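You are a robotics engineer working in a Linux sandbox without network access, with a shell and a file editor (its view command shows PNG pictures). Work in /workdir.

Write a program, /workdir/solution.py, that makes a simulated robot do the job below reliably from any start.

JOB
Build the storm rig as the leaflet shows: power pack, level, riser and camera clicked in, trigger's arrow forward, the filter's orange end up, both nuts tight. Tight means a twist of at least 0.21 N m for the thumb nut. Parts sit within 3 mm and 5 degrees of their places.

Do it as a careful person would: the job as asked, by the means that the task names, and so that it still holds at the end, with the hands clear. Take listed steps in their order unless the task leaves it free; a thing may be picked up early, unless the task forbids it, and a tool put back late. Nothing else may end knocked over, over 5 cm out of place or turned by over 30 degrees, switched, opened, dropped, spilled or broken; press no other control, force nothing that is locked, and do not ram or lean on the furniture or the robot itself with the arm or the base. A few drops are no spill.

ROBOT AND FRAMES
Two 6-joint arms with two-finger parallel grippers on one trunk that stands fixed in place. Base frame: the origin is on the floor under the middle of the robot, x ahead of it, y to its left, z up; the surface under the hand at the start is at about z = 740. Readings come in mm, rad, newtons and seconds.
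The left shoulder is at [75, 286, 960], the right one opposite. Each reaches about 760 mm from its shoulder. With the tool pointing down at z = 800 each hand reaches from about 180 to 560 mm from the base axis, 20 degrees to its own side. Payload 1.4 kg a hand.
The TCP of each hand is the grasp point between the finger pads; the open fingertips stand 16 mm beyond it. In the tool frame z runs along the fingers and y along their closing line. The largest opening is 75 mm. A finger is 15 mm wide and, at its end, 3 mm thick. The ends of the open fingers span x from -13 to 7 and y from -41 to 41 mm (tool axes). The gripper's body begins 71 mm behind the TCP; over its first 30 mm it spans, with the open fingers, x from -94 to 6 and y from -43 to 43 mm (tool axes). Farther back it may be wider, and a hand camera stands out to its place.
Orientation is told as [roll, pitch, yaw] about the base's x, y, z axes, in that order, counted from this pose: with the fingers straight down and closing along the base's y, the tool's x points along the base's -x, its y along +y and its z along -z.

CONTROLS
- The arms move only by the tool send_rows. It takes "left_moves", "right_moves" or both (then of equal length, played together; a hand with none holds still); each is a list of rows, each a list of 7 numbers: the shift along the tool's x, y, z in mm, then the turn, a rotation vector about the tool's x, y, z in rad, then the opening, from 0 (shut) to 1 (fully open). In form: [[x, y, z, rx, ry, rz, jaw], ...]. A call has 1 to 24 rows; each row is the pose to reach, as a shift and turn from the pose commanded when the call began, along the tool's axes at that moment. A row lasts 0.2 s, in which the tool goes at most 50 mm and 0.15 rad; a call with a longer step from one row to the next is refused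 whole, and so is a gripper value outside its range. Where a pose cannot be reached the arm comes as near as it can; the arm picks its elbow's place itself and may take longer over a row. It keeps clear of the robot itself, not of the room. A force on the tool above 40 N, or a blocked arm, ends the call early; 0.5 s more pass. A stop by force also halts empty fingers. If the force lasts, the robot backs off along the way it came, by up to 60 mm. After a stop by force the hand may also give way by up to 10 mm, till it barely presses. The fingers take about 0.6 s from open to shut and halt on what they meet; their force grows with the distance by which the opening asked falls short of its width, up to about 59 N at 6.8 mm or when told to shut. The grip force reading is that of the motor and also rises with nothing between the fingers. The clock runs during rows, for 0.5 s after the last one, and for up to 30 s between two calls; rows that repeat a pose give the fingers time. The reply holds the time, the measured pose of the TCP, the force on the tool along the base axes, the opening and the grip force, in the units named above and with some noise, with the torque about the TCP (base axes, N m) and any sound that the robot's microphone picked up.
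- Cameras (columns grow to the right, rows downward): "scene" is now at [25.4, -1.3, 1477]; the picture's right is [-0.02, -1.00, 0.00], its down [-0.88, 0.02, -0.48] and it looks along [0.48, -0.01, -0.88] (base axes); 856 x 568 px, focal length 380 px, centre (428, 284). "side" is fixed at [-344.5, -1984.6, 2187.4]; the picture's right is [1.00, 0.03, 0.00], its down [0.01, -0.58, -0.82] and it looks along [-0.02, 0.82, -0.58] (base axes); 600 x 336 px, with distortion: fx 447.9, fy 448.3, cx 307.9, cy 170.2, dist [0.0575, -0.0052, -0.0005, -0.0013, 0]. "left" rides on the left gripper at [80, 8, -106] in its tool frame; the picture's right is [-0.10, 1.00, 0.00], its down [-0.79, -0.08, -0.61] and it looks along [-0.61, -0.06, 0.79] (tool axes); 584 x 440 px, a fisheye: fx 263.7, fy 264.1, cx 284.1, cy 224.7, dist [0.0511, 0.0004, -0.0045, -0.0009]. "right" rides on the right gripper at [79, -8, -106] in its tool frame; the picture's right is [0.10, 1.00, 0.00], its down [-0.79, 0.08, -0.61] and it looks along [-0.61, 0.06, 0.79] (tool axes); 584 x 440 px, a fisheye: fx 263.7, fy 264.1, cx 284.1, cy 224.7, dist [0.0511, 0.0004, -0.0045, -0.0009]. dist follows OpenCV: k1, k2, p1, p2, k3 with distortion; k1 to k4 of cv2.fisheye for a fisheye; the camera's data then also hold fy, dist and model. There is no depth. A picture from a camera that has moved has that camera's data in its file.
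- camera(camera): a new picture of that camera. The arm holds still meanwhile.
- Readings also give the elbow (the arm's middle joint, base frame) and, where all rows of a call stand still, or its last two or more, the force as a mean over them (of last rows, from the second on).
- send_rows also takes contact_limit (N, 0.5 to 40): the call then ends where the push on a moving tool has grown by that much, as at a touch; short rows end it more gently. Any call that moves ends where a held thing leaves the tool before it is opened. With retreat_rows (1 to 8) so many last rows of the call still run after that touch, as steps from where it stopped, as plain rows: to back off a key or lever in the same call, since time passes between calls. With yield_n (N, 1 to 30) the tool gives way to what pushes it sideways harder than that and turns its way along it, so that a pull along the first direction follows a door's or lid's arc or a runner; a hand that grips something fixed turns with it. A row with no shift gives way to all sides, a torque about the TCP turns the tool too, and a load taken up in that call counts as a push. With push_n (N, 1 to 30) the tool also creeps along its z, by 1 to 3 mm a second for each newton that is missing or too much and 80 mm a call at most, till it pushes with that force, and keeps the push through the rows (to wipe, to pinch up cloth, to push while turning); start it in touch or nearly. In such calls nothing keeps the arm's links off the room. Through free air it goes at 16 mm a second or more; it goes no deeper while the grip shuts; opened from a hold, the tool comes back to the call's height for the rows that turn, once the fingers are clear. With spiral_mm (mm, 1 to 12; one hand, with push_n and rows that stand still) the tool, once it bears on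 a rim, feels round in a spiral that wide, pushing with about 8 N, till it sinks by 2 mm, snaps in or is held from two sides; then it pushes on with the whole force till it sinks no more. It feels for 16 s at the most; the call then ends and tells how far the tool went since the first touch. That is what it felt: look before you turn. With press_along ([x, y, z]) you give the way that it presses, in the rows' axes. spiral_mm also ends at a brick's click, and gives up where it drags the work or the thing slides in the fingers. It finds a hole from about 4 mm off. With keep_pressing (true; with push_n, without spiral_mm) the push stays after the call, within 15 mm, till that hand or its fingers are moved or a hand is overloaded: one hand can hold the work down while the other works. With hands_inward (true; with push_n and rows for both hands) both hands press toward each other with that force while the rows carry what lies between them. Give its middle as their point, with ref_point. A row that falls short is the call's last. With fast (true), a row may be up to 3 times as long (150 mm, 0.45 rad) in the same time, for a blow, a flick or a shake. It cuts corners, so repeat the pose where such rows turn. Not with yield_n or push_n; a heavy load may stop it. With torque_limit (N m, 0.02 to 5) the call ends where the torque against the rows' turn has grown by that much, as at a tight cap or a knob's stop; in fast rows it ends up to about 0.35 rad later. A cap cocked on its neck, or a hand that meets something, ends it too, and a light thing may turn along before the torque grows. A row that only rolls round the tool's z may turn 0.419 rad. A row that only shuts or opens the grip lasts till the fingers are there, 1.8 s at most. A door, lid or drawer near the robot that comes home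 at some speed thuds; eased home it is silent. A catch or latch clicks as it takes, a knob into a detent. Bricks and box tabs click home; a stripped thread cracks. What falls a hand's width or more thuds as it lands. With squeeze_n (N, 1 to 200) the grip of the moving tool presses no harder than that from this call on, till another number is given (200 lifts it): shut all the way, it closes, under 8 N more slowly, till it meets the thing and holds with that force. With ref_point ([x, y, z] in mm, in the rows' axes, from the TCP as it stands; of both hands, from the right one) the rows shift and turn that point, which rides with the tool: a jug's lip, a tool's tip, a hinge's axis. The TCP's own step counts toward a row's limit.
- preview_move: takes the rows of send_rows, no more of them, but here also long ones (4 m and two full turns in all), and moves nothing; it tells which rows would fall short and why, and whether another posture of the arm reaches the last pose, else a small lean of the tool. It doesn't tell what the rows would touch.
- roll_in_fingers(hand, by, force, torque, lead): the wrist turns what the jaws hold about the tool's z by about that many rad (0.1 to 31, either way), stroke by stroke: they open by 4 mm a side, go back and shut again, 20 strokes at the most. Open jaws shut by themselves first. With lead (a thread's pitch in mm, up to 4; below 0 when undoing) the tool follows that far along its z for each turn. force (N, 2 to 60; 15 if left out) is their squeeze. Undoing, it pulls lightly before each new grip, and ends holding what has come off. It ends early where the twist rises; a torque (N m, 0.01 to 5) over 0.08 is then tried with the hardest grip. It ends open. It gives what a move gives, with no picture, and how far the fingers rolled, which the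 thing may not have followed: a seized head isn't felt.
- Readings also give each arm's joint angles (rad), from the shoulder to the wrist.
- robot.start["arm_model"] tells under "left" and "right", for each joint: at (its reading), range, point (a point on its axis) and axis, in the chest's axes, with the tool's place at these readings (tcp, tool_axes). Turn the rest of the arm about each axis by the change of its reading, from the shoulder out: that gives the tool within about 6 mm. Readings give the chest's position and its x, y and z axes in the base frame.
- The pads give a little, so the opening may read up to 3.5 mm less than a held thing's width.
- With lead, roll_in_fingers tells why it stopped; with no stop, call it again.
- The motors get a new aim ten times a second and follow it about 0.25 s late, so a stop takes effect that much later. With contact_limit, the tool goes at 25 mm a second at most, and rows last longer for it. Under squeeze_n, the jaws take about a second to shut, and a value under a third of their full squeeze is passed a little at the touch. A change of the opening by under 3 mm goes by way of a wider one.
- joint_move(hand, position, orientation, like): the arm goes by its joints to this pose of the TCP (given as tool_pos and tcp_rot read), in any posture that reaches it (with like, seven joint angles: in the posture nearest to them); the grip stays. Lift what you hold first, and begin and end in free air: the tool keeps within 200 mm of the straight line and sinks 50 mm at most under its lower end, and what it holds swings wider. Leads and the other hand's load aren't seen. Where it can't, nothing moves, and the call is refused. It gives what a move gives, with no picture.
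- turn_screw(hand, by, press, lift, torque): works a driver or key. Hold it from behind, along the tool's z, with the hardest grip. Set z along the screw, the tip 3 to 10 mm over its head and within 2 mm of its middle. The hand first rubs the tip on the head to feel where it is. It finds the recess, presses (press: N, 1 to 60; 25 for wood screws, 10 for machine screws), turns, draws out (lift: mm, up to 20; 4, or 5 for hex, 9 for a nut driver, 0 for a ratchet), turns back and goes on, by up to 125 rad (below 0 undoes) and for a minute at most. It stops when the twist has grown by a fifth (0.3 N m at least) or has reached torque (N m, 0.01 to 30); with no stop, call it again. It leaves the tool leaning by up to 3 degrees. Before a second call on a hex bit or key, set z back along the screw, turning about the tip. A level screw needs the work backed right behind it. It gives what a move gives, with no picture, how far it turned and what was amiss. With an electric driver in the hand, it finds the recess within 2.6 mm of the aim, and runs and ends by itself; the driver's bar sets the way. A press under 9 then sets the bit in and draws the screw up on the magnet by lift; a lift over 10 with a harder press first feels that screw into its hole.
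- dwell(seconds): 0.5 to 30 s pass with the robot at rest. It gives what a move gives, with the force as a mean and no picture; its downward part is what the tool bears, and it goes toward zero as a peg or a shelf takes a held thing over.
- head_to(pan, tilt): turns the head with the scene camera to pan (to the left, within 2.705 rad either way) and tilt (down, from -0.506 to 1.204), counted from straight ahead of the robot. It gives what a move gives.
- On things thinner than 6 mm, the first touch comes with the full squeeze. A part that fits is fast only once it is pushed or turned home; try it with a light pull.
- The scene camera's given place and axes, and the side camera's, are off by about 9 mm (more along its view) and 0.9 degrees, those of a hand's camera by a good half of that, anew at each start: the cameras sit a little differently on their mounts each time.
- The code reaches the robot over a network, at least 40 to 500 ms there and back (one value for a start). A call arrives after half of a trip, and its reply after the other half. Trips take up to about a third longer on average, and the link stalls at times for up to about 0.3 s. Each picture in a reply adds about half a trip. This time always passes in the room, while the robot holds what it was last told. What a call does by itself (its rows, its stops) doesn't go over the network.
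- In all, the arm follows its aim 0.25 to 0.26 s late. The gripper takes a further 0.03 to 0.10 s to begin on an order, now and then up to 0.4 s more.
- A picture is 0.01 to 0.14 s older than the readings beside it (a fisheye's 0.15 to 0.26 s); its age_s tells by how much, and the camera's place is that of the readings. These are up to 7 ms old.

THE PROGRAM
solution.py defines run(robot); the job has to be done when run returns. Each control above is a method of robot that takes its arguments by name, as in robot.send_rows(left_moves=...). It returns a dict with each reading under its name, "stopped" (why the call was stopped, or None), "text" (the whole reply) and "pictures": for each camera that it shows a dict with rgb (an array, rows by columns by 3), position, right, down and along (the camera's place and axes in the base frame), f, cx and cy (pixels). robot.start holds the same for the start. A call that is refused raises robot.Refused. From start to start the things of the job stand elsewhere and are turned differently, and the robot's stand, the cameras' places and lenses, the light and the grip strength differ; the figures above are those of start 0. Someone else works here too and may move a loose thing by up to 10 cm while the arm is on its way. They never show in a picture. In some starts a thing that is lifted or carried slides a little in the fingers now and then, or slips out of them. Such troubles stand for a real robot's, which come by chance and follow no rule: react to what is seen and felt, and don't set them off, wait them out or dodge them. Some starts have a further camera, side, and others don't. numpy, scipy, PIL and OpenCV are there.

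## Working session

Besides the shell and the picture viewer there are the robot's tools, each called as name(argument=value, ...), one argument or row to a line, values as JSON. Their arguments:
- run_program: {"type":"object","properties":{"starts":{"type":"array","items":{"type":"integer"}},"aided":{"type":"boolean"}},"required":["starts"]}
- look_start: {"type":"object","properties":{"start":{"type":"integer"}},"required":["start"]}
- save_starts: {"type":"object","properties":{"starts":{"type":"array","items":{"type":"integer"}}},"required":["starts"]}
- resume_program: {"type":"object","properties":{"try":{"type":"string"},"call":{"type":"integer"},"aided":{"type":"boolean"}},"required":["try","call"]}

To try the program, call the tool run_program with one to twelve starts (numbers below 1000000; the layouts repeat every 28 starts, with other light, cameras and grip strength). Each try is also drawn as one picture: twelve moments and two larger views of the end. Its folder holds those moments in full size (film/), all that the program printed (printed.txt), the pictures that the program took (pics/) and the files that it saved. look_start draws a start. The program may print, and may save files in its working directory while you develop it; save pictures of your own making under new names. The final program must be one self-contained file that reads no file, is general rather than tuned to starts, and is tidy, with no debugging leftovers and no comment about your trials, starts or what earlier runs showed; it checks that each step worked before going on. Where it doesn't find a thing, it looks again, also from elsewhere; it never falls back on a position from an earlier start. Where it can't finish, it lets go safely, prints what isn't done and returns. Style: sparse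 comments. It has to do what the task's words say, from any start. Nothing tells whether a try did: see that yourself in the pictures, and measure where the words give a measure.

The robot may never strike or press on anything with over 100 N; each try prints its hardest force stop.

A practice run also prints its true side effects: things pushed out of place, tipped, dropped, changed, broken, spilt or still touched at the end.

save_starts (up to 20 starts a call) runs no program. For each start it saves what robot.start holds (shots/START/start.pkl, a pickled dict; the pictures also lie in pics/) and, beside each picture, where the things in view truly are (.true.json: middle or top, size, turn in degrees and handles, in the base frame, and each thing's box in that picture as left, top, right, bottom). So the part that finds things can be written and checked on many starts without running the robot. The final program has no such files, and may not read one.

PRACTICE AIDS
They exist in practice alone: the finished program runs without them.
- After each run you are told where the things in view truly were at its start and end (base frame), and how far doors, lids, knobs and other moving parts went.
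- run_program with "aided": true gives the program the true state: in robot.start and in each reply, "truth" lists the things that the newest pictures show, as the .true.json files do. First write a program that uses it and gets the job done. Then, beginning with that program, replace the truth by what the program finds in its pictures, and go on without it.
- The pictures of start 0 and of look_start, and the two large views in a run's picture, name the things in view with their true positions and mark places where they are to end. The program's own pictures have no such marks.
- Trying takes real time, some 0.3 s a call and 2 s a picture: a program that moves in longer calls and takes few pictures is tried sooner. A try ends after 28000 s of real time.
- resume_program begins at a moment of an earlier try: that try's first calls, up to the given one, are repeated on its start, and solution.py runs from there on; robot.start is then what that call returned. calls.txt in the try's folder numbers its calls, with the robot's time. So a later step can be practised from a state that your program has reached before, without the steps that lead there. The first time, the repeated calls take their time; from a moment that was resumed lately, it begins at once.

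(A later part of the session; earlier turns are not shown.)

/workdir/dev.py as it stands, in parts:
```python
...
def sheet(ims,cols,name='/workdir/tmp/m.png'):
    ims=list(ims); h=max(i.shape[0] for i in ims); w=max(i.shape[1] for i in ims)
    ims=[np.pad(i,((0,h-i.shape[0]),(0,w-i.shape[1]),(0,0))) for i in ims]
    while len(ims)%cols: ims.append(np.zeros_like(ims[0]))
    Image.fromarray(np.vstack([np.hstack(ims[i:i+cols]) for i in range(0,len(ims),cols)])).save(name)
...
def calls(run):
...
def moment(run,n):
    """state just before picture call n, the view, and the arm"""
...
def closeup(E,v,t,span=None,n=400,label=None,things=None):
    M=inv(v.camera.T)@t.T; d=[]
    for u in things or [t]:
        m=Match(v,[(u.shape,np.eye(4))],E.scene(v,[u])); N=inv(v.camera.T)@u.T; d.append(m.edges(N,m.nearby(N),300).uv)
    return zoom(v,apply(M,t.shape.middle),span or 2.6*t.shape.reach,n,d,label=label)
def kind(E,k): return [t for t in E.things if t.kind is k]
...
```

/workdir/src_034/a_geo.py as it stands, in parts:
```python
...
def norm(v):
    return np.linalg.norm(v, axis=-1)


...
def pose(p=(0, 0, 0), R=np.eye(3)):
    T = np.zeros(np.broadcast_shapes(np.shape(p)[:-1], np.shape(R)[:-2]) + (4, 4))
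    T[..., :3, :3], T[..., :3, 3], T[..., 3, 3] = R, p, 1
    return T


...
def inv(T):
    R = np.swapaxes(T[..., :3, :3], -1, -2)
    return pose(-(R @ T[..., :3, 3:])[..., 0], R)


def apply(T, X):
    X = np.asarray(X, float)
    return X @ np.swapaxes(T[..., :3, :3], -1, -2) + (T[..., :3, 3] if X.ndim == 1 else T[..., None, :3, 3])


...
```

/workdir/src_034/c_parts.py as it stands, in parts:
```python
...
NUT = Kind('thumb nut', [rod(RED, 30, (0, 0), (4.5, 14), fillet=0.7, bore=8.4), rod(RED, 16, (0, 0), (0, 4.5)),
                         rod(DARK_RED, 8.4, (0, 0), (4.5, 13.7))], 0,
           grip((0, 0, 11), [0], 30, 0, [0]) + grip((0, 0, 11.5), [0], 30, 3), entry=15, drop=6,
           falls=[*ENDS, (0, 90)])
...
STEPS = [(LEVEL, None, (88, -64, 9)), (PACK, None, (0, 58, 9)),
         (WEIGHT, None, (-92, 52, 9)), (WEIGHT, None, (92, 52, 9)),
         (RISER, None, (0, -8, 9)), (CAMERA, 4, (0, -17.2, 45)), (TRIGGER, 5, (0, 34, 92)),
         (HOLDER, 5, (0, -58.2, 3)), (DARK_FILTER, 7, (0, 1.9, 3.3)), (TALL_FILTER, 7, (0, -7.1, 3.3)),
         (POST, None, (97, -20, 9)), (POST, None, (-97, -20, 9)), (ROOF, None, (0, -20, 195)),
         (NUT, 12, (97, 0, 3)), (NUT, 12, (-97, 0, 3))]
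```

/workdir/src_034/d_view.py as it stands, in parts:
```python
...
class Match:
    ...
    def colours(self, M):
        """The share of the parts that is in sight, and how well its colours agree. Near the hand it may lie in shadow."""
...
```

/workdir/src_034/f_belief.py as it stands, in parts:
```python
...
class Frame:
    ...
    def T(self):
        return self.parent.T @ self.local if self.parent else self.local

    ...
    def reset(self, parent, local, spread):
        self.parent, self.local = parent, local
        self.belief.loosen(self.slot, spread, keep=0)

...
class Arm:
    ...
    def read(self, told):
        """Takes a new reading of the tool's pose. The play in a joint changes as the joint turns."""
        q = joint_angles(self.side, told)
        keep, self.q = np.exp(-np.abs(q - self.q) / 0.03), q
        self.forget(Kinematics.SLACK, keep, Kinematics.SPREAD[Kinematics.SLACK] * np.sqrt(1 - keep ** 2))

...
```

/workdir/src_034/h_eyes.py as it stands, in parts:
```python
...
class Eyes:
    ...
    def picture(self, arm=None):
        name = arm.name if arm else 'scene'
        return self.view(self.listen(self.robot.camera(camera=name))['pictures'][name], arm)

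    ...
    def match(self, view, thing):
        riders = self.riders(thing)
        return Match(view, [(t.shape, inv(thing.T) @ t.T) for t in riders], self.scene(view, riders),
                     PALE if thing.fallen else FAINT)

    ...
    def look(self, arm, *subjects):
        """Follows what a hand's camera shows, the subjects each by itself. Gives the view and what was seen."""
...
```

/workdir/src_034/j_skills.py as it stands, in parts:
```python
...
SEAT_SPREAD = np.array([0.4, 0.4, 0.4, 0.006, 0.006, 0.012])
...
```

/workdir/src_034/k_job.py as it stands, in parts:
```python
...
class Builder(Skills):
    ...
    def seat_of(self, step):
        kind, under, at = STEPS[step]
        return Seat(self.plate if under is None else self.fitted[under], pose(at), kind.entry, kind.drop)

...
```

```bash
cd /workdir && cat show.py | head -40; cat tmp/v.py; cat dev.py | head -60; python show.py 034_start69 2 305 335 | cut -c1-260
```

```text
"""python show.py RUNGLOB [level] [from call] [to call]: 0 notes, 1 + looks, 2 + contact calls, 3 all"""
import sys,glob,pickle,numpy as np,re
np.set_printoptions(precision=1,suppress=True,linewidth=200)
lv=int(sys.argv[2]) if len(sys.argv)>2 else 0; a=int(sys.argv[3]) if len(sys.argv)>3 else 0; b=int(sys.argv[4]) if len(sys.argv)>4 else 1e9
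def fm(x): return f'{x:.1f}' if isinstance(x,float) else re.sub(r'np.float64\(([^)]*)\)',r'\1',re.sub(r' +',' ',str(x)).replace('[ ','['))
for d in sorted(glob.glob('/workdir/runs/'+sys.argv[1])):
    print('==',d.split('/')[-1]); L=pickle.load(open(d+'/calls.pkl','rb')); n=L[0][2].get('offset',0)-1
    for name,kw,r,t in L:
        if name!='note' and 'refused' not in r: n+=1
        if not a<=n<=b: continue
        if name=='note':
            if r[0] in('state','mark') or r[0] in('look','survey','held') and lv<1: continue
            print(n,*map(fm,r))
        elif 'refused' in r: print(n,'REFUSED',r['refused'][:200])
        elif name not in('camera','start'):
            opt={k:v for k,v in kw.items() if not k.endswith('_moves') and k!='press_along'}; h='left' if 'left_moves' in kw or kw.get('hand')=='left' else 'right'
            extra=[l.replace('the force on the tool changed by as much as was asked','touch').split('; the commanded')[0] for l in r['text'].split('\n') if not re.match(r'(left|right)[_ ]|clock|chest|head pan|stops so far',l)]
            if lv>=3 or lv>=2 and opt or r['stopped'] and lv>=1 or 'heard' in r:
                print(n,h[0],len(kw.get(h+'_moves',[])),opt or '',fm(np.array(r[h+'_tool_pos'])),'F',fm(np.array(r[h+'_wrist_force']).round()),'w',r[h+'_grip_width'],' '.join(extra)[:260])
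"""python tmp/v.py RUN call[:span] ... : held part and base, as believed after the look"""
exec(open('dev.py').read())
ims=[]
for a in sys.argv[2:]:
    n,span=(list(map(int,a.split(':')))+[0])[:2]
    E,arm,r=moment(sys.argv[1],n)
    if arm.held:
        step=max([s for s in range(len(STEPS)) if STEPS[s][0] is arm.held.kind and s not in E.fitted][:1]); base=E.seat_of(step).base
        v,seen=E.look(arm,base); E.see_held(v,arm,True); ts=[arm.held,base]
    else:
        v,seen=E.look(arm); t=min(E.present(),key=lambda t:t.shape.distance(apply(inv(t.T),arm.T[None,:3,3]))[0]); ts=[t]
    ims.append(closeup(E,v,ts[0],span or None,500,n,ts)); print(n,TR)
sheet(ims,min(3,len(ims)))
import os
os.environ['OMP_NUM_THREADS']=os.environ['OPENBLAS_NUM_THREADS']='1'
import sys,glob,pickle,json,time
from PIL import Image
for _f in sorted(glob.glob('/workdir/src/*.py')): exec(compile(open(_f).read(),_f,'exec'))
cv2.setNumThreads(1)
np.set_printoptions(precision=2,suppress=True,linewidth=200)
def logs(pat):
    out=[]
    for f in sorted(glob.glob(f'/workdir/runs/{pat}/log.pkl')):
        for tag,c,r in pickle.load(open(f,'rb')): out.append((f.split('/')[-2],tag,c,r))
    return out
def sheet(ims,cols,name='/workdir/tmp/m.png'):
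    ims=list(ims); h=max(i.shape[0] for i in ims); w=max(i.shape[1] for i in ims)
    ims=[np.pad(i,((0,h-i.shape[0]),(0,w-i.shape[1]),(0,0))) for i in ims]
    while len(ims)%cols: ims.append(np.zeros_like(ims[0]))
    Image.fromarray(np.vstack([np.hstack(ims[i:i+cols]) for i in range(0,len(ims),cols)])).save(name)
PAL=[(255,0,255),(0,255,255),(0,255,0),(255,0,0)]
def zoom(view,c,span,n=500,draw=(),gamma=.7,label=None):
    """virtual camera on point c (camera frame); draw = list of uv arrays"""
    a=unit(c); D=np.linalg.norm(c); u=unit(-EX+a[0]*a) if view.fisheye is not None else unit(EX-a[0]*a); v=np.cross(a,u); s=(np.arange(n)-n/2)*span/n
    uv=view.project(c+s[None,:,None]*u+s[:,None,None]*v).astype(np.float32)
    im=cv2.remap(view.raw,uv,None,cv2.INTER_CUBIC); im=(255*np.clip(im/255,0,1)**gamma).astype(np.uint8)
    for k,pts in enumerate(draw):
        if not len(pts): continue
        d=view.rays(pts); d=d*(D/(d@a))[:,None]; xy=np.c_[d@u,d@v]*n/span+n/2
        for x,y in xy:
            if 0<=x<n and 0<=y<n: cv2.circle(im,(int(x*16),int(y*16)),14,PAL[k%4],-1,cv2.LINE_AA,4)
    if label is not None: cv2.putText(im,str(label),(3,16),0,.55,(255,0,0),2)
    return im
def overlay(E,view,k=1.,label=None,crop=None):
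    im=cv2.resize(np.clip(view.rgb*170,0,255).astype(np.uint8),None,fx=k,fy=k,interpolation=cv2.INTER_CUBIC)
    for t in E.present():
        m=Match(view,[(t.shape,np.eye(4))],E.scene(view,[t])); M=inv(view.camera.T)@t.T
        e=m.edges(M,m.nearby(M),int(np.clip(m.size(M)*2.5*k,15,250)))
        for x,y in (e.uv+.5)*k-.5: cv2.circle(im,(int(x*16),int(y*16)),9,PAL[0],-1,cv2.LINE_AA,4)
    if crop: im=np.ascontiguousarray(im[int(crop[1]*k):int(crop[3]*k),int(crop[0]*k):int(crop[2]*k)])
    if label is not None: cv2.putText(im,str(label),(3,16),0,.55,(255,0,0),2)
    return im
def truth_of(s):
    T={}
    for f in sorted(glob.glob(f'/workdir/shots/{s%28}/pics/*.true.json')):
        for t in json.load(open(f))['things']: T[(t['name'],tuple(t['centre']))]=t
    return list(T.values())
def errors(E,truth):
    out={}
    for i,t in enumerate(E.things):
        ts=[u for u in truth if u['name']==t.kind.name]
        if t not in E.present(): out[t]=None; continue
        if not ts: continue
        c=apply(t.T,t.shape.middle); u=min(ts,key=lambda u:norm(np.array(u['centre'])-c))
        out[t]=np.r_[c-u['centre'],0 if t.kind.round else np.degrees(wrap(yaw_of(t.T)-np.radians(u['yaw']),t.kind.period))]
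    return out
def short(t): return t.kind.name.split()[-1][:4]
class Still:
    def __init__(s,start): s.start=start
def calls(run):
    d=glob.glob(f'/workdir/runs/{run}')[-1]; L=pickle.load(open(d+'/calls.pkl','rb')); n=L[0][2].get('offset',0)
    F={c:sorted(glob.glob(f'{d}/pics/*_{c}.png'),key=lambda f:int(f.split('/')[-1].split('_')[0])) for c in ('left','right','scene','side')}
    for name,kw,r,t in L:
== 034_start69
305 r 3 {'contact_limit': 14} [466.9 -478.8 821.5] F [-2. 0. -2.] w 20.5 
310 look plat0.68/1 roof0.83/1 hold0.61/0
311 r 4 {'contact_limit': 16} [265. -41. 968.5] F [0. 0. 1.] w 0.7 
312 look plat0.64/1 roof0.83/1 hold0.58/0
313 r 3 {'contact_limit': 16} [264.9 -41.9 964.4] F [1. 1. -0.] w 0.7 
314 look plat0.66/1 roof0.80/1 hold0.57/1
314 aimed [-0.3 -0.2 85.7]
315 r 13 {'contact_limit': 6} [265.2 -41.5 926.7] F [0. -0. 1.] w 0.7 
316 r 13 {'contact_limit': 6} [264.9 -41.2 898.1] F [0. 1. 0.] w 0.7 
316 lowered [0.3 -0.7 19.3]
317 look plat0.62/0 roof0.87/0 hold0.53/1
317 seen [0.1 -0.7 19.4]
320 look plat0.61/2 roof0.81/2 !filt0.43/6
320 left [0. 0. 0.] [] False
320 PRINT Setback: the square dark filter is not home.
323 survey plat0.72/2 roof0.99/4 leaf0.91/15 nut0.89/1 nut0.83/0
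326 look plat0.77/1 roof0.94/1
326 guesses [242.8 -44.9 863.2] [(0.51, [239.0, -47.0, 833.0], 13), (0.35, [238.0, -36.0, 873.0], 2), (0.3, [251.0, -46.0, 915.0], 6)]
330 look plat0.66/2 filt0.60/3
332 look plat0.66/2 roof0.86/1 !filt0.31/1
332 decide square dark filter [(0.46, 3), (0.35, 12), (0.08, 6), (0.5, 12), (0.16, 16), (0.11, 10), (0.44, 102), (0.0, 90), (0.36, 3), (0.04, 6)]
332 PRINT Setback: there is no way to bring a square dark filter to its place.
335 survey plat0.73/2 roof0.99/4 leaf0.91/16 nut0.90/1 nut0.84/0
```

```bash
cd /workdir && sed -n 60,100p dev.py; cat > tmp/w.py <<'EOF'
"""python tmp/w.py RUN name call[:span] ... : close-ups of a named thing as believed before the look"""
exec(open('dev.py').read())
ims=[]
for a in sys.argv[3:]:
    n,span=(list(map(int,a.split(':')))+[0])[:2]
    E,arm,r=moment(sys.argv[1],n); v=E.picture(arm)
    ts=[t for t in E.things if sys.argv[2] in t.kind.name]
    ts.sort(key=lambda t:norm(t.T[:3,3]-(arm.T[:3,3] if arm else E.plate.T[:3,3])))
    ims.append(closeup(E,v,ts[0],span or None,500,n,ts[:1]))
sheet(ims,min(3,len(ims)))
EOF
python tmp/w.py 034_start69 'dark filter' 317:160 320:160 332:160
```

```text
    for name,kw,r,t in L:
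        if name=='note': continue
        r['no']=n
        for c,p in r.get('pictures',{}).items(): p['file']=F[c].pop(0) if F.get(c) else None
        n+=1
    return L
def pic(p): return {**p,'rgb':np.array(Image.open(p['file']).convert('RGB'))}
exec(open('/workdir/rec.py').read()); np.set_printoptions(precision=2)
def start_of(L): return {**L[0][2],'pictures':{k:pic(p) for k,p in L[0][2]['pictures'].items()}}
def shots_of(E,L):
    for name,kw,r,t in L[1:]:
        if name=='note' or 'refused' in r: continue
        if 'left_tool_pos' in r: E.take(r)
        for c,p in r['pictures'].items():
            yield {a.name:a for a in E.arms}.get(c),pic(p),r
RUNS14=[f'014_start{s}' for s in (30,31,32,34,35,36,45,47,50,52,54,55)]
def moment(run,n):
    """state just before picture call n, the view, and the arm"""
    L=calls(run); k=-1; state=None
    for name,kw,r,t in L:
        if name=='note':
            if r[0]=='state': state=r[1]
        elif 'refused' not in r and r['no']==n:
            E=thaw(state,Still(None)); c=kw['camera']; arm={a.name:a for a in E.arms}.get(c); p=pic(r['pictures'][c])
            E.picture=lambda a=None:E.view(p,arm); return E,arm,r
def closeup(E,v,t,span=None,n=400,label=None,things=None):
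    M=inv(v.camera.T)@t.T; d=[]
    for u in things or [t]:
        m=Match(v,[(u.shape,np.eye(4))],E.scene(v,[u])); N=inv(v.camera.T)@u.T; d.append(m.edges(N,m.nearby(N),300).uv)
    return zoom(v,apply(M,t.shape.middle),span or 2.6*t.shape.reach,n,d,label=label)
def kind(E,k): return [t for t in E.things if t.kind is k]
def state(run,n,R=None):
    """last frozen state at or before call n"""
    L=calls(run); st=None
    for name,kw,r,t in L:
        if name=='note':
            if r[0]=='state': st=r[1]
            if r[0]=='mark': st=r[3]
        elif 'refused' not in r and r['no']>n: break
    E=thaw(st,R or Still(None)); return E
def tilt(g): return round(float(np.degrees(lean_of(g.T@TOOL_DOWN))))
```

View /workdir/tmp/m.png

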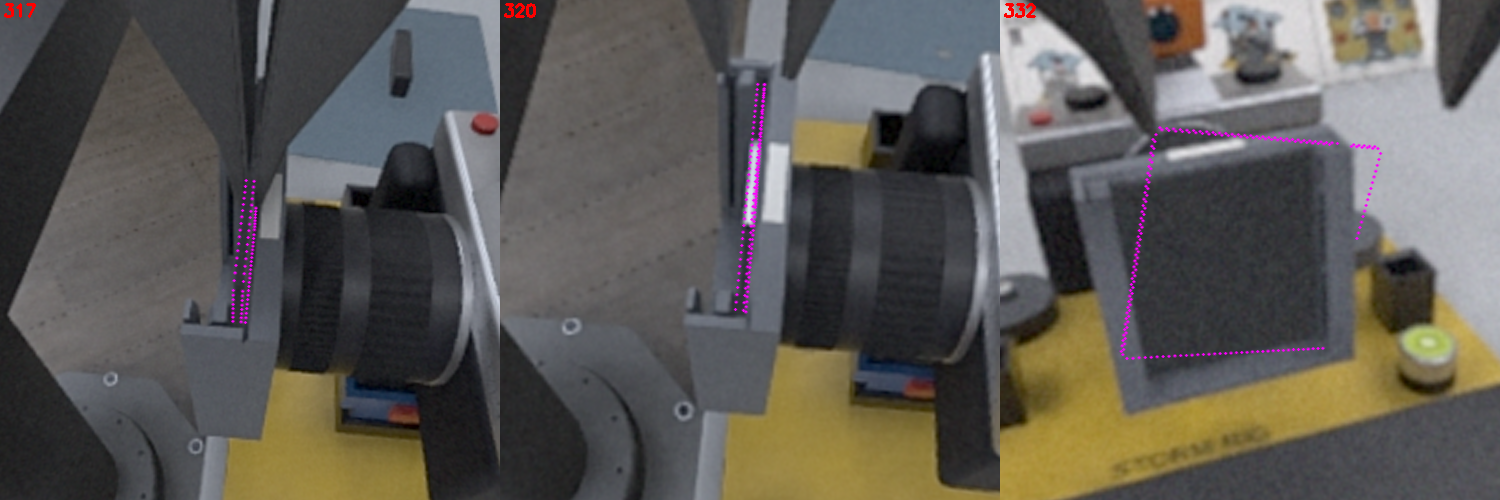

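```bash
cd /workdir && python show.py 034_start71 2 262 300 | cut -c1-240; python show.py 034_start71 2 400 420 | cut -c1-240;  python show.py 034_start77 2 338 356 | cut -c1-240
```

```text
== 034_start71
264 look plat0.64/6 trig0.90/0 came0.61/1
264 left [0.1 0. -0.2] ['snap'] True
264 step 6 lightning trigger right 10.0 0.1 False
267 look plat0.70/2 stan0.83/2 trig0.80/6 hold0.75/1 filt0.97/3 filt0.91/1
269 look plat0.76/1 stan0.78/6 trig0.78/12 hold0.75/1 filt0.97/2 filt0.79/1
270 r 7 {'contact_limit': 14} [309.4 -349.7 764.9] F [-1. -1. 1.] w 51.8 
271 r 3 {'contact_limit': 14} [310. -348.6 765.1] F [1. -0. -1.] w 51.8 
275 look plat0.71/4 roof0.96/1 came0.68/5
275 held trig0.67/4
276 r 4 {'contact_limit': 16} [380.4 -105.8 914.7] F [2. 2. -0.] w 33.0 
277 r 3 {'contact_limit': 16} [381.2 -105.7 914.5] F [-1. -1. -1.] w 33.0 
278 look plat0.75/1 roof0.96/1 came0.69/2
278 held trig0.67/1
279 r 3 {'contact_limit': 16} [379.7 -105.1 913.3] F [2. 2. 0.] w 33.0 
280 r 3 {'contact_limit': 16} [379.2 -106. 914.2] F [2. 1. -0.] w 33.0 
281 look plat0.74/2 roof0.94/2 came0.75/1
281 held trig0.62/0
281 aimed [-0.1 24.9 -0.4]
282 r 14 {'contact_limit': 6} [355.7 -105.2 914.2] F [4. 1. -1.] w 33.0 
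282 lowered [-1.1 2.3 0.3]
283 r 8 {'push_n': 12} [350.9 -104.3 914.4] F [13. 0. -6.] w 33.0 
284 look plat0.80/26 roof0.82/1 came0.82/8
284 held trig0.60/4
284 seen [0.2 2.7 -0. ]
287 look plat0.78/1 roof0.94/2 trig0.82/11
287 left [-0.1 4.3 -0.4] [] True
287 PRINT Setback: the lightning trigger is not home.
289 survey plat0.81/1 roof0.99/2 leaf0.90/13 nut0.92/5 nut0.90/2 hold0.91/3
289 step 6 lightning trigger left 38.0 1.0 False
292 look plat0.83/1 roof0.88/1 trig0.86/1
294 look plat0.82/4 roof0.85/0 trig0.81/1
295 l 7 {'contact_limit': 14} [362.8 -101.6 913.5] F [-1. 2. 1.] w 51.8 
299 look plat0.68/2 roof0.84/1 came0.67/1
299 held trig0.66/1
300 l 4 {'contact_limit': 16} [385.6 -102.3 913.3] F [1. -3. -0.] w 33.0 
== 034_start71
400 r 3 {'contact_limit': 16} [250.9 -106.8 987.3] F [-0. -0. -0.] w 1.0 
401 look plat0.62/1 roof0.95/2 hold0.57/2
401 aimed [-0.5 0.8 86.6]
403 r 16 {'contact_limit': 6} [250.8 -107.3 939.7] F [-1. 0. 1.] w 1.0 
404 r 16 {'contact_limit': 6} [250.5 -106. 901.9] F [-2. -1. 1.] w 1.0 stopped in row 14 (right hand): touch
404 lowered [-0.2 -0.4 1.2]
405 r 8 {'push_n': 12} [250. -106.1 900.9] F [-0. 0. 12.] w 1.0 
406 look plat0.61/1 roof0.86/1 hold0.53/0
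406 seen [-0.2 -0.2 0.7]
409 look plat0.60/2 roof0.91/0 !filt0.38/2
409 left [0. 0. 0.] [] False
412 look plat0.57/2 roof0.95/2 !filt0.39/2
414 r 6 {'contact_limit': 5} [251.2 -107.1 918.2] F [-1. -2. 1.] w 0.0 stopped in row 4 (right hand): touch
415 r 8 {'push_n': 8} [250.9 -106.7 917.2] F [-0. -1. 9.] w 0.0 
417 look plat0.56/1 roof0.93/1 !filt0.41/2
417 pressed home [0. 0. 0.] [] False
417 PRINT Setback: the tall graduated filter is not home.
420 survey plat0.76/2 roof0.99/2 leaf0.90/12 nut0.91/5 nut0.90/2
== 034_start77
338 look plat0.67/1 roof0.89/2 hold0.70/1
338 aimed [0.1 -0.1 85.8]
339 r 16 {'contact_limit': 6} [261.9 -136.9 942.1] F [0. 0. 2.] w 1.0 
340 r 16 {'contact_limit': 6} [261.9 -137. 903.7] F [-1. 0. 2.] w 1.0 stopped in row 15 (right hand): touch
340 lowered [0.1 0.3 -0.1]
341 r 8 {'push_n': 12} [261.8 -137.3 902.4] F [-2. 1. 13.] w 1.0 
342 look plat0.66/3 roof0.79/2 hold0.75/2
342 seen [0.2 0.2 -0.8]
345 look plat0.62/1 roof0.78/1 !filt0.38/2
345 left [0. 0. 0.] [] False
348 look plat0.63/1 roof0.79/1 !filt0.38/1
350 r 7 {'contact_limit': 5} [262.6 -138.3 920.3] F [-1. -2. 1.] w 0.0 stopped in row 4 (right hand): touch
351 r 8 {'push_n': 8} [262.9 -138.5 919.4] F [1. 1. 10.] w 0.0 
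353 look plat0.60/1 roof0.80/1 !filt0.42/1
353 pressed home [0. 0. 0.] [] False
353 PRINT Setback: the tall graduated filter is not home.
356 survey plat0.74/1 roof0.96/4 leaf0.81/17 nut0.92/4 nut0.94/5
```

```bash
cd /workdir && cat tmp/tr.py; python tmp/tr.py 034_start71 camera 240 262 275 290 300 330 380 410 420 480 510 600 640; python tmp/tr.py 034_start71 trigger 275 280 285 290 300 330 
```

```text
"""python tmp/tr.py RUN call... : truth of things in the reply of a call"""
exec(open('dev.py').read())
L=calls(sys.argv[1]); want=sys.argv[2]
for name,kw,r,t in L:
    if name=='note' or 'refused' in r: continue
    if r['no'] in map(int,sys.argv[3:]):
        for t in r.get('truth',[]):
            if want in t['name']: print(r['no'],{k:v for k,v in t.items() if k not in('box','boxes')})
240 {'name': 'camera riser', 'centre': [336.0, -111.0, 775.0], 'size': [52.0, 66.0, 52.0], 'yaw': -90.0, 'tilt': 0, 'foot_top_z': [749.0, 801.0]}
240 {'name': 'silver camera', 'centre': [419.0, -355.0, 788.0], 'size': [124.0, 104.0, 97.0], 'yaw': 96.0, 'tilt': 0, 'foot_top_z': [740.0, 837.0]}
262 {'name': 'camera riser', 'centre': [336.0, -111.0, 775.0], 'size': [52.0, 66.0, 52.0], 'yaw': -90.0, 'tilt': 0, 'foot_top_z': [749.0, 801.0]}
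262 {'name': 'silver camera', 'centre': [318.0, -110.0, 843.0], 'size': [124.0, 104.0, 97.0], 'yaw': -89.0, 'tilt': 0, 'foot_top_z': [794.0, 891.0]}
275 {'name': 'camera riser', 'centre': [336.0, -111.0, 775.0], 'size': [52.0, 66.0, 52.0], 'yaw': -90.0, 'tilt': 0, 'foot_top_z': [749.0, 801.0]}
275 {'name': 'silver camera', 'centre': [318.0, -110.0, 843.0], 'size': [124.0, 104.0, 97.0], 'yaw': -89.0, 'tilt': 0, 'foot_top_z': [794.0, 891.0]}
290 {'name': 'camera riser', 'centre': [336.0, -111.0, 775.0], 'size': [52.0, 66.0, 52.0], 'yaw': -90.0, 'tilt': 0, 'foot_top_z': [749.0, 801.0]}
290 {'name': 'silver camera', 'centre': [318.0, -110.0, 843.0], 'size': [124.0, 104.0, 97.0], 'yaw': -89.0, 'tilt': 0, 'foot_top_z': [794.0, 891.0]}
300 {'name': 'camera riser', 'centre': [336.0, -111.0, 775.0], 'size': [52.0, 66.0, 52.0], 'yaw': -90.0, 'tilt': 0, 'foot_top_z': [749.0, 801.0]}
300 {'name': 'silver camera', 'centre': [318.0, -110.0, 843.0], 'size': [124.0, 104.0, 97.0], 'yaw': -89.0, 'tilt': 0, 'foot_top_z': [794.0, 891.0]}
330 {'name': 'camera riser', 'centre': [336.0, -111.0, 775.0], 'size': [52.0, 66.0, 52.0], 'yaw': -90.0, 'tilt': 0, 'foot_top_z': [749.0, 801.0]}
330 {'name': 'silver camera', 'centre': [318.0, -110.0, 843.0], 'size': [124.0, 104.0, 97.0], 'yaw': -89.0, 'tilt': 0, 'foot_top_z': [794.0, 891.0]}
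380 {'name': 'camera riser', 'centre': [336.0, -111.0, 775.0], 'size': [52.0, 66.0, 52.0], 'yaw': -90.0, 'tilt': 0, 'foot_top_z': [749.0, 801.0]}
380 {'name': 'silver camera', 'centre': [318.0, -110.0, 843.0], 'size': [124.0, 104.0, 97.0], 'yaw': -89.0, 'tilt': 0, 'foot_top_z': [794.0, 891.0]}
410 {'name': 'camera riser', 'centre': [336.0, -111.0, 775.0], 'size': [52.0, 66.0, 52.0], 'yaw': -90.0, 'tilt': 0, 'foot_top_z': [749.0, 801.0]}
410 {'name': 'silver camera', 'centre': [318.0, -110.0, 843.0], 'size': [124.0, 104.0, 97.0], 'yaw': -89.0, 'tilt': 0, 'foot_top_z': [794.0, 891.0]}
420 {'name': 'camera riser', 'centre': [336.0, -111.0, 775.0], 'size': [52.0, 66.0, 52.0], 'yaw': -90.0, 'tilt': 0, 'foot_top_z': [749.0, 801.0]}
420 {'name': 'silver camera', 'centre': [318.0, -110.0, 843.0], 'size': [124.0, 104.0, 97.0], 'yaw': -89.0, 'tilt': 0, 'foot_top_z': [794.0, 891.0]}
480 {'name': 'camera riser', 'centre': [336.0, -111.0, 775.0], 'size': [52.0, 66.0, 52.0], 'yaw': -90.0, 'tilt': 0, 'foot_top_z': [749.0, 801.0]}
480 {'name': 'silver camera', 'centre': [318.0, -110.0, 843.0], 'size': [124.0, 104.0, 97.0], 'yaw': -89.0, 'tilt': 0, 'foot_top_z': [794.0, 891.0]}
510 {'name': 'camera riser', 'centre': [336.0, -111.0, 775.0], 'size': [52.0, 66.0, 52.0], 'yaw': -90.0, 'tilt': 0, 'foot_top_z': [749.0, 801.0]}
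510 {'name': 'silver camera', 'centre': [318.0, -110.0, 843.0], 'size': [124.0, 104.0, 97.0], 'yaw': -89.0, 'tilt': 0, 'foot_top_z': [794.0, 891.0]}
600 {'name': 'camera riser', 'centre': [335.0, -112.0, 775.0], 'size': [52.0, 66.0, 52.0], 'yaw': -89.0, 'tilt': 0, 'foot_top_z': [749.0, 801.0]}
600 {'name': 'silver camera', 'centre': [314.0, -110.0, 843.0], 'size': [124.0, 104.0, 97.0], 'yaw': -88.0, 'tilt': 7, 'foot_top_z': [789.0, 898.0]}
640 {'name': 'camera riser', 'centre': [335.0, -112.0, 775.0], 'size': [52.0, 66.0, 52.0], 'yaw': -89.0, 'tilt': 0, 'foot_top_z': [749.0, 801.0]}
640 {'name': 'silver camera', 'centre': [267.0, -111.0, 803.0], 'size': [124.0, 104.0, 97.0], 'yaw': -89.0, 'tilt': 91, 'foot_top_z': [750.0, 856.0]}
275 {'name': 'lightning trigger', 'centre': [388.0, -111.0, 911.0], 'size': [34.0, 45.0, 30.0], 'yaw': -89.0, 'tilt': 1, 'foot_top_z': [896.0, 926.0]}
280 {'name': 'lightning trigger', 'centre': [377.0, -109.0, 902.0], 'size': [34.0, 45.0, 30.0], 'yaw': -89.0, 'tilt': 2, 'foot_top_z': [886.0, 918.0]}
285 {'name': 'lightning trigger', 'centre': [356.0, -109.0, 901.0], 'size': [34.0, 45.0, 30.0], 'yaw': -89.0, 'tilt': 0, 'foot_top_z': [886.0, 916.0]}
290 {'name': 'lightning trigger', 'centre': [356.0, -109.0, 901.0], 'size': [34.0, 45.0, 30.0], 'yaw': -89.0, 'tilt': 0, 'foot_top_z': [886.0, 916.0]}
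300 {'name': 'lightning trigger', 'centre': [381.0, -108.0, 902.0], 'size': [34.0, 45.0, 30.0], 'yaw': -90.0, 'tilt': 1, 'foot_top_z': [886.0, 917.0]}
330 {'name': 'lightning trigger', 'centre': [352.0, -109.0, 901.0], 'size': [34.0, 45.0, 30.0], 'yaw': -88.0, 'tilt': 0, 'foot_top_z': [886.0, 916.0]}
```

```bash
cd /workdir && cat > tmp/t1.py <<'EOF'
"""python tmp/t1.py RUN step call... : merit of the part at its seat in these pictures"""
exec(open('dev.py').read())
step=int(sys.argv[2]); L=calls(sys.argv[1]); ims=[]
pics=[r['no'] for name,kw,r,t in L if name=='camera' and 'refused' not in r and int(sys.argv[3])<=r['no']<=int(sys.argv[4]) and kw['camera']!='scene']
for n in pics:
    E,arm,r=moment(sys.argv[1],n); seat=E.seat_of(step); K=STEPS[step][0]
    part=min([t for t in E.things if t.kind is K],key=lambda t:norm(t.T[:3,3]-(seat.base.T@seat.at)[:3,3]))
    if arm.held is part: continue
    part.reset(seat.base,seat.at@pose((0,0,float(sys.argv[5]) if len(sys.argv)>5 else 0)),SEAT_SPREAD); part.known=True; part.fallen=False
    v,seen=E.look(arm,part); m=E.match(v,part); M=inv(v.camera.T)@part.T
    print(n,arm.name[0],TR[-2:],np.round(m.colours(M),2),'eye',apply(inv(part.T),v.camera.T[:3,3]).round())
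    if m.colours(M)[0]>.15: ims.append(closeup(E,v,part,max(160,0) if K is not NUT else 70,300,n))
sheet(ims[:15],5)
EOF
python tmp/t1.py 034_start69 8 318 400; sed -n '/^class Match/,$p' src/d_view.py
```

```text
320 r ['roof0.81/2', 'filt0.47/5'] [0.69 0.54] eye [101.   5. 235.]
326 r ['roof0.94/1', '!filt0.44/1'] [0.66 0.84] eye [ 164. -114.  283.]
330 l ['plat0.69/2', '?filt0.29/2'] [0.52 0.88] eye [-184. -101.  152.]
332 l ['roof0.86/1', 'filt0.94/3'] [0.86 0.97] eye [ -36. -206.  166.]
338 r ['roof0.93/2', '!filt0.35/2'] [0.76 0.87] eye [ 90. -99. 259.]
342 l ['plat0.64/2'] [0.11 0.37] eye [-122.   35.  227.]
344 l ['plat0.72/1', 'filt0.85/5'] [0.76 0.98] eye [-105. -163.  173.]
346 l ['roof0.92/1', 'filt0.48/1'] [0.72 0.92] eye [-102. -104.  209.]
351 r ['plat0.63/0', 'roof0.93/1'] [0. 0.] eye [239. 104.  96.]
353 r ['roof0.91/1', 'filt0.78/4'] [0.39 0.9 ] eye [177.   2. 188.]
358 l ['plat0.67/2', 'filt0.58/1'] [0.33 0.75] eye [-158.    7.  176.]
360 l ['plat0.73/1', 'filt0.67/3'] [0.86 0.97] eye [  -1. -144.  172.]
362 l ['plat0.73/2', 'filt0.51/4'] [0.84 0.97] eye [  50. -157.  149.]
364 l ['plat0.69/1', '!filt0.12/0'] [0.49 0.56] eye [-138.  -46.  206.]
366 l ['plat0.69/0', 'filt0.97/4'] [0.79 0.97] eye [ -94. -192.  170.]
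373 r ['roof0.92/1', '?filt0.33/1'] [0.58 0.88] eye [ 168. -103.  213.]
378 l ['plat0.71/1', '!filt0.10/0'] [0.5  0.58] eye [-152.  -55.  219.]
380 l ['plat0.65/2', 'filt0.92/13'] [0.82 0.98] eye [ -62. -164.  128.]
387 r ['roof0.84/1', 'filt0.68/4'] [0.58 0.58] eye [157.  -1. 268.]
392 l ['plat0.75/1', 'filt0.97/5'] [0.63 0.97] eye [-172. -154.  156.]
396 r ['roof0.74/0', 'filt0.95/8'] [0.84 0.97] eye [  46. -179.  154.]
398 r ['roof0.83/1', 'filt0.84/2'] [0.37 0.98] eye [  69. -130.  197.]
class Match:
    """Compares parts, a list of (shape, pose in the subject's frame), with a picture.

    M stands for the subject's pose in the camera's frame; `others` may hide it. `pale` weighs edges between light greys.
    """

    def __init__(self, view, parts, others, pale=FAINT):
        self.view, self.parts, self.others, self.pale, self.up = view, parts, others, pale, view.camera.T[2, :3]
        self.skin = np.vstack([apply(L, shape.skin) for shape, L in parts])
        self.middle = (self.skin.min(0) + self.skin.max(0)) / 2
        self.reach = norm(self.skin - self.middle).max()

    def size(self, M):
        return self.view.f[0] * self.reach / max(norm(apply(M, self.middle)), self.reach)

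    def nearby(self, M, extra=0.0):
        def cone(X, reach):
            return unit(X), np.arcsin(reach / norm(X)) if reach < norm(X) else PI
        axis, width = cone(apply(M, self.middle), self.reach)
        cones = [cone(apply(N, shape.middle), shape.reach) for shape, N in self.others]
        return [other for other, (a, w) in zip(self.others, cones) if np.arccos(min(a @ axis, 1)) < width + w + extra]

    def edges(self, M, others, most):
        """The edge points that the picture should show, with the colours to either side."""
        view, own = self.view, [(shape, M @ L) for shape, L in self.parts]
        rows = []
        for (shape, L), (_, N) in zip(self.parts, own):
            P, T, fillet, keep = shape.outline(inv(N)[:3, 3])
            rows.append(np.c_[apply(L, P), T @ L[:3, :3].T, fillet][keep])
        rows = np.vstack(rows)
        P, fillet, X = rows[:, :3], rows[:, 6], apply(M, rows[:, :3])
        uv = view.project(X)
        along = view.project(X + rows[:, 3:6] @ M[:3, :3].T) - uv
        index = thinned(np.flatnonzero(view.shows(uv) & (X[:, 2] > 5) & (norm(along) > 0.12)), 3 * most)
        scene = own + others
        index = thinned(index[first_hits(scene, unit(X[index]), 0.3)[0] > norm(X[index]) - 0.5 - 1.5 * fillet[index]], most)
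        uv, normal = uv[index], unit(along[index]) @ [[0, 1], [-1, 0]]
        aside = normal * (1.2 + 0.45 * fillet[index] * view.f[0] / norm(X[index]))[:, None]
        sides = first_hits(scene, view.rays(np.vstack([uv - aside, uv + aside])), up=self.up)
        (t0, t1), (o0, o1), (c0, c1), (n0, n1) = (np.split(x, 2) for x in sides)
        strong = norm(c1 - c0) > 0.2
        crease = ((n0 * n1).sum(1) < 0.8) | (o0 != o1) | (np.abs(np.minimum(t0, 1e4) - np.minimum(t1, 1e4)) > 8)
        real = (strong | crease) & ((o0 >= 0) & (o0 < len(own)) | (o1 >= 0) & (o1 < len(own)))
        trust = np.where(strong, 1, np.where(np.minimum(c0, c1).min(1) > 0.6, self.pale, FAINT))
        return Edges(view, P[index][real], uv[real], normal[real], (c1 - c0)[real], trust[real])

    def face(self, M, others, most):
        """Pixels that the parts should cover, their colours, and which of them nothing else hides."""
        view, own = self.view, [(shape, M @ L) for shape, L in self.parts]
        uv = np.clip(view.project(apply(M, self.skin)), -100, view.size + 100)
        lo, hi = uv.min(0) - 1, uv.max(0) + 1
        step = max(1.0, np.sqrt(np.prod(hi - lo) / (3 * most)))
        uv = grid(*(np.arange(a + step / 2, b, step) for a, b in zip(lo, hi)))
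        depth, owner, colour, _ = first_hits(own, view.rays(uv), up=self.up)
        index = thinned(np.flatnonzero(owner >= 0), most)
        free = view.shows(uv[index]) & (first_hits(others, view.rays(uv[index]))[0] > depth[index])
        return uv[index], colour[index], free

    def colours(self, M):
        """The share of the parts that is in sight, and how well its colours agree. Near the hand it may lie in shadow."""
        uv, colours, free = self.face(M, self.nearby(M), 400)
        if free.sum() < 5:
            return 0.0, 0.0
        shades = (1, 0.75, 0.5) if norm(apply(M, self.middle)) < 180 else (1,)
        shown = self.view.sample(uv[free], self.view.tones)
        return free.mean(), max(likeness(shown, tone(shade * colours[free])).mean() for shade in shades)

    def pixel_rates(self, M):
        moved = self.view.project(apply(M @ twist(np.vstack([np.zeros(6), 1e-4 * np.eye(6)])), self.middle))
        return moved[0], (moved[1:] - moved[0]).T / 1e-4

    def search(self, M, spread, turns):
        """Shifts and turns the parts' look across the picture. Gives (score, pose) for each turn."""
        view, size = self.view, self.size(M)
        centre, J = self.pixel_rates(M)
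        C = J @ spread @ J.T + np.eye(2)
        span = np.minimum(3 * np.sqrt(np.diag(C)), 110)
        step = max(np.clip(size / 22, 1, 3.5), np.sqrt(span.prod() / 350))
        shifts = grid(*(np.arange(-(s // step), s // step + 1) * step for s in span))
        far = ((shifts @ np.linalg.inv(C)) * shifts).sum(1)
        shifts, far = shifts[far < 9.5][:, None], far[far < 9.5]
        soft = cv2.GaussianBlur(view.rgb, (0, 0), 0.5 * step)
        hiders = self.hiders(M, centre, span + 1.3 * size)
        found = []
        for turn in turns:
            N = M @ pose(self.middle) @ spin(2, turn) @ pose(-self.middle)
            edges, (uv, colours, _) = self.edges(N, [], 110), self.face(N, [], 90)
            if len(edges.uv) < 6 or len(uv) < 4:
                continue
            at, across = edges.uv + shifts, (0.7 + 0.8 * step) * edges.normal
            response = np.minimum(edges.response(view.sample(at + across, soft) - view.sample(at - across, soft)), 1)
            alike = likeness(view.sample(uv + shifts, view.tones), tone(colours))
            score = 1 - 0.012 * far
            for value, where, weight in ((response, at, edges.trust), (alike, uv + shifts, np.ones(len(uv)))):
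                score = score * ((value + (0.4 - value) * view.sample(where, hiders)) @ weight) / weight.sum()
            found.append((score.max(), self.steer(N, spread, centre + shifts[score.argmax(), 0])))
        return found

    def hiders(self, M, centre, span):
        """1 at the pixels about `centre` where something lies before the parts."""
        view = self.view
        mask = np.ones(view.blocked.shape, np.float32)
        lo, hi = np.maximum(centre - span, 1).astype(int), np.minimum(centre + span, view.size - 1).astype(int)
        if (hi > lo + 1).all():
            counts = np.minimum(hi - lo, 70)
            uv = grid(*(np.linspace(a, b, n) for a, b, n in zip(lo, hi - 1, counts)))
            depth = first_hits(self.nearby(M, span.max() / view.f[0]), view.rays(uv))[0]
            hidden = (depth < norm(apply(M, self.middle)) + 0.3 * self.reach) | ~view.shows(uv, 1)
            mask[lo[1]:hi[1], lo[0]:hi[0]] = cv2.resize(np.float32(hidden.reshape(counts).T), tuple(hi - lo))
        return mask

    def steer(self, M, spread, target):
        for _ in range(3):
            centre, J = self.pixel_rates(M)
            M = M @ twist(spread @ J.T @ np.linalg.solve(J @ spread @ J.T + 0.1 * np.eye(2), target - centre))
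        return M

    def refine(self, M, prior, spread, reaches):
        """Fits the pose to the picture's edges. Gives it, the share of the edges found, and what they tell (6x6)."""
        stiff, others = np.linalg.inv(spread), self.nearby(M, 0.05)
        for reach in reaches:
            edges = self.edges(M, others, 450)
            if len(edges.uv) < 10:
                return M, 0.0, np.zeros((6, 6))
            offset, quality = edges.offsets(reach)
            length = edges.trust.sum() * min(1.0, 6 * self.size(M) / len(offset))
            weight = quality * edges.trust * min(length, 60) / edges.trust.sum() / 0.45 ** 2
            for width in np.linspace(reach, max(0.3 * reach, 0.6), 4):
                J, moved = edges.rates(M)
                miss = offset - moved
                w = weight / (1 + (miss / width) ** 2) ** 2
                info = J.T @ (J * w[:, None])
                M = M @ twist(np.linalg.solve(info + stiff, J.T @ (w * miss) + stiff @ untwist(inv(M) @ prior)))
        found, pale = (quality > 0.3) & (np.abs(miss) < 1.2), edges.trust == PALE
        share = np.average(found, weights=edges.trust ** 2)
        return M, min(share, found[pale].mean() + 0.1) if pale.mean() > 0.3 else share, info


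class Edges:
    def __init__(self, view, P, uv, normal, change, trust):
        self.view, self.P, self.uv, self.normal, self.change, self.trust = view, P, uv, normal, change, trust

    def response(self, step):
        """How well the colour steps (..., edge, 3) match the expected ones; 1 is well."""
        signed = np.einsum('...ij,ij->...i', step, unit(self.change) / (0.1 + 0.3 * norm(self.change))[:, None])
        return np.where(self.trust == 1, np.maximum(signed, 0), norm(step) / 0.25)

    def offsets(self, reach):
        """Distance along each normal to the best matching step in the picture, and its quality."""
        s = np.arange(-reach - 1.5, reach + 1.6, 0.5)
        across, side = self.uv + s[:, None, None] * self.normal, self.normal @ [[0, 1], [-1, 0]]
        profile = sum(self.view.sample(across + k * side, self.view.rgb) for k in (-1, 0, 1)) / 3
        response = self.response(profile[4:] - profile[:-4])
        a, b, c, s = response[:-2], response[1:-1], response[2:], s[3:-3]
        merit = np.where((b >= a) & (b > c), np.minimum(b, 1.2) + 0.1 * b, 0) * np.exp(-(s[:, None] / reach) ** 2)
        k, n = merit.argmax(0), np.arange(len(side))
        a, b, c = a[k, n], b[k, n], c[k, n]
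        offset = s[k] + 0.25 * np.clip((a - c) / np.minimum(a - 2 * b + c, -1e-6), -1, 1)
        return offset, np.where(merit[k, n] > 0, np.clip((b - 0.2) / 0.6, 0, 1), 0)

    def rates(self, M):
        X = apply(M, self.P)
        uv = self.view.project(X)
        grad = ((self.view.project(X + 0.1 * M[:3, :3].T[:, None]) - uv) * self.normal).sum(-1).T * 10
        return np.hstack([grad, np.cross(self.P, grad)]), ((uv - self.uv) * self.normal).sum(1)
```

View /workdir/tmp/m.png

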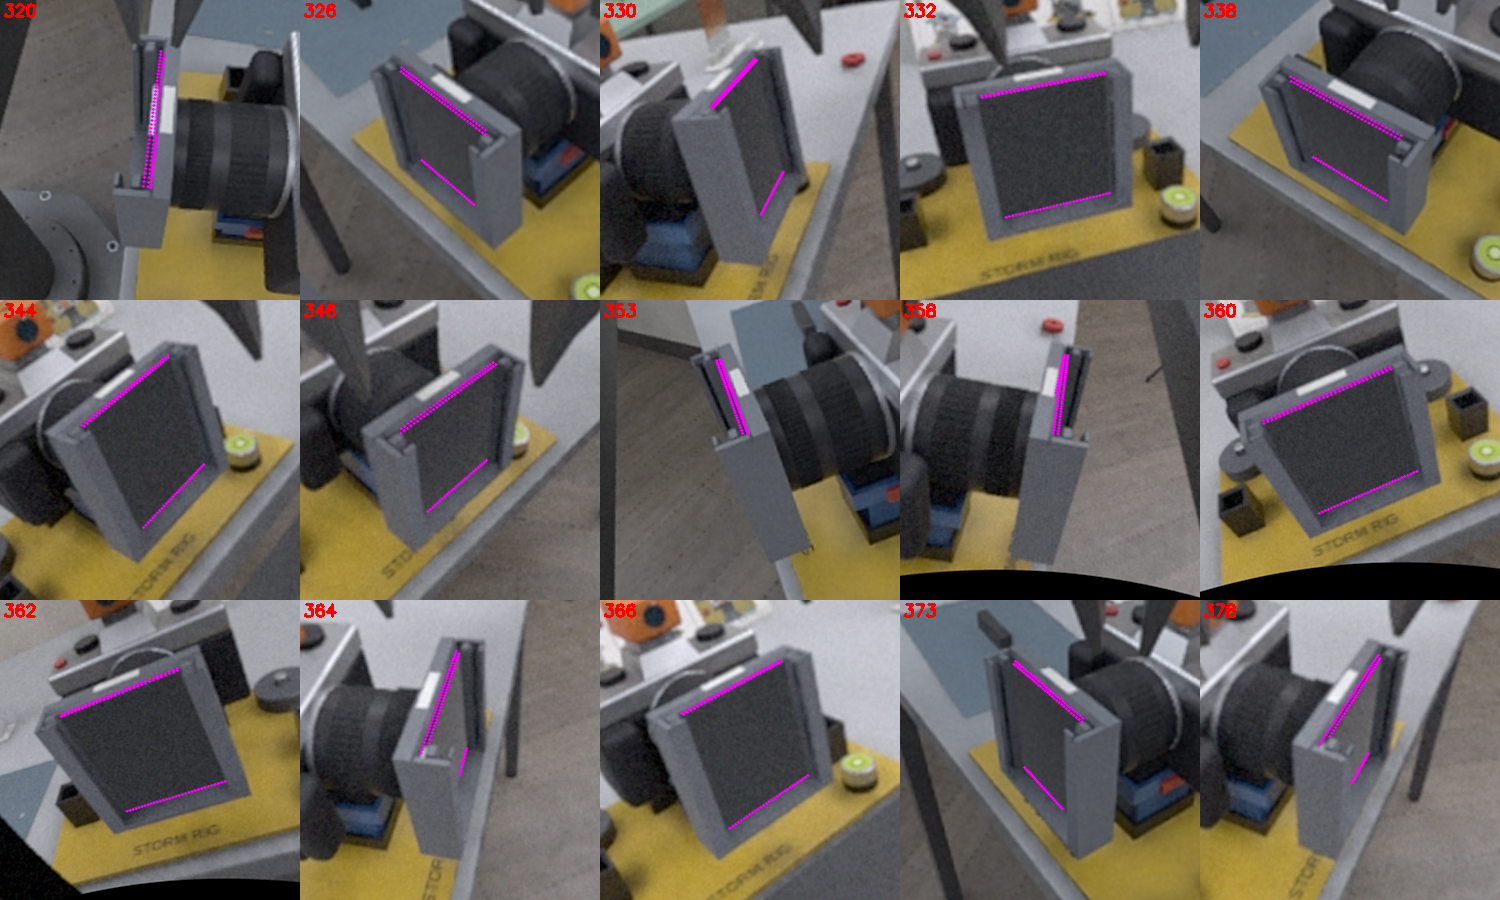

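```bash
cd /workdir && python show.py 034_start74 1 585 724 | cut -c1-200 | grep -v guesses | head -70; python tmp/w.py 034_start74 'nut' 615:70 621:70 627:70
```

```text
== 034_start74
586 look plat0.76/1 nut0.62/0
593 stroke 4.2 [0.3 1. 2.4] [0.03]
597 look plat0.75/1 nut0.56/1
603 stroke 4.2 [0.5 0.9 1.5] [0.03]
607 look plat0.76/1 nut0.62/0
612 stroke 4.2 [0.5 0.9 0.9] [0.06]
616 look plat0.79/1 nut0.65/1
623 stroke 4.2 [0.8 1. 0. ] [0.11]
627 look plat0.72/1 !nut0.45/2
627 PRINT Setback: the nut is not on its stud.
631 survey plat0.86/2 leaf0.88/11 -nut -nut
633 look plat0.80/3
635 look plat0.68/1
638 look 
641 look stan0.86/2
644 look plat0.75/2 stan0.90/0
646 look 
648 look stan0.63/2
651 look plat0.66/2 stan0.92/2
653 look plat0.73/0
655 look plat0.81/1 stan0.82/1
657 look stan0.92/2
659 look 
661 look stan0.79/3
663 look plat0.73/1
663 PRINT Setback: no thumb nut is in sight.
666 survey plat0.86/2 leaf0.88/11 -nut -nut
668 look plat0.70/0
670 look stan0.93/2
673 look plat0.80/4
675 look plat0.79/1 stan0.64/1
679 look stan0.79/1
682 look 
684 look plat0.64/1 stan0.91/1
686 look plat0.67/2
688 look plat0.74/1
690 look stan0.88/3
692 look plat0.79/1 stan0.79/0
696 look plat0.70/1 stan0.86/1
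698 look stan0.85/2
701 look plat0.75/1 stan0.81/1
704 look plat0.81/2
708 look plat0.64/2 nut0.73/0
713 look plat0.91/2 nut0.80/5
713 decide thumb nut [(0.77, 1), (0.76, 1), (0.76, 2), (0.76, 1), (0.76, 1), (0.0, 0), (0.76, 1), (0.77, 1), (0.0, 0), (0.76, 1), (0.77, 2)]
716 look plat0.75/1 nut0.84/2
716 left [-0.3 0.2 0.2] [] True
716 PRINT Setback: there is no room to turn the nut.
719 survey plat0.88/2 leaf0.89/11
719 PRINT Setback: there is no room to turn the nut.
720 survey plat0.88/2 leaf0.89/11
720 PRINT Setback: there is no room to turn the nut.
721 survey plat0.88/2 leaf0.89/11
721 PRINT Setback: there is no room to turn the nut.
722 survey plat0.88/2 leaf0.89/11
722 PRINT Setback: there is no room to turn the nut.
723 survey plat0.88/2 leaf0.89/11
723 PRINT Setback: there is no room to turn the nut.
724 survey plat0.89/2 leaf0.89/11
724 PRINT Setback: there is no room to turn the nut.
724 PRINT Stopped: too many setbacks.
724 PRINT Not done: thumb nut.Traceback (most recent call last):
  File "/workdir/tmp/w.py", line 6, in <module>
    E,arm,r=moment(sys.argv[1],n); v=E.picture(arm)
            ~~~~~~^^^^^^^^^^^^^^^
  File "<string>", line 83, in moment
KeyError: 'camera'
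```

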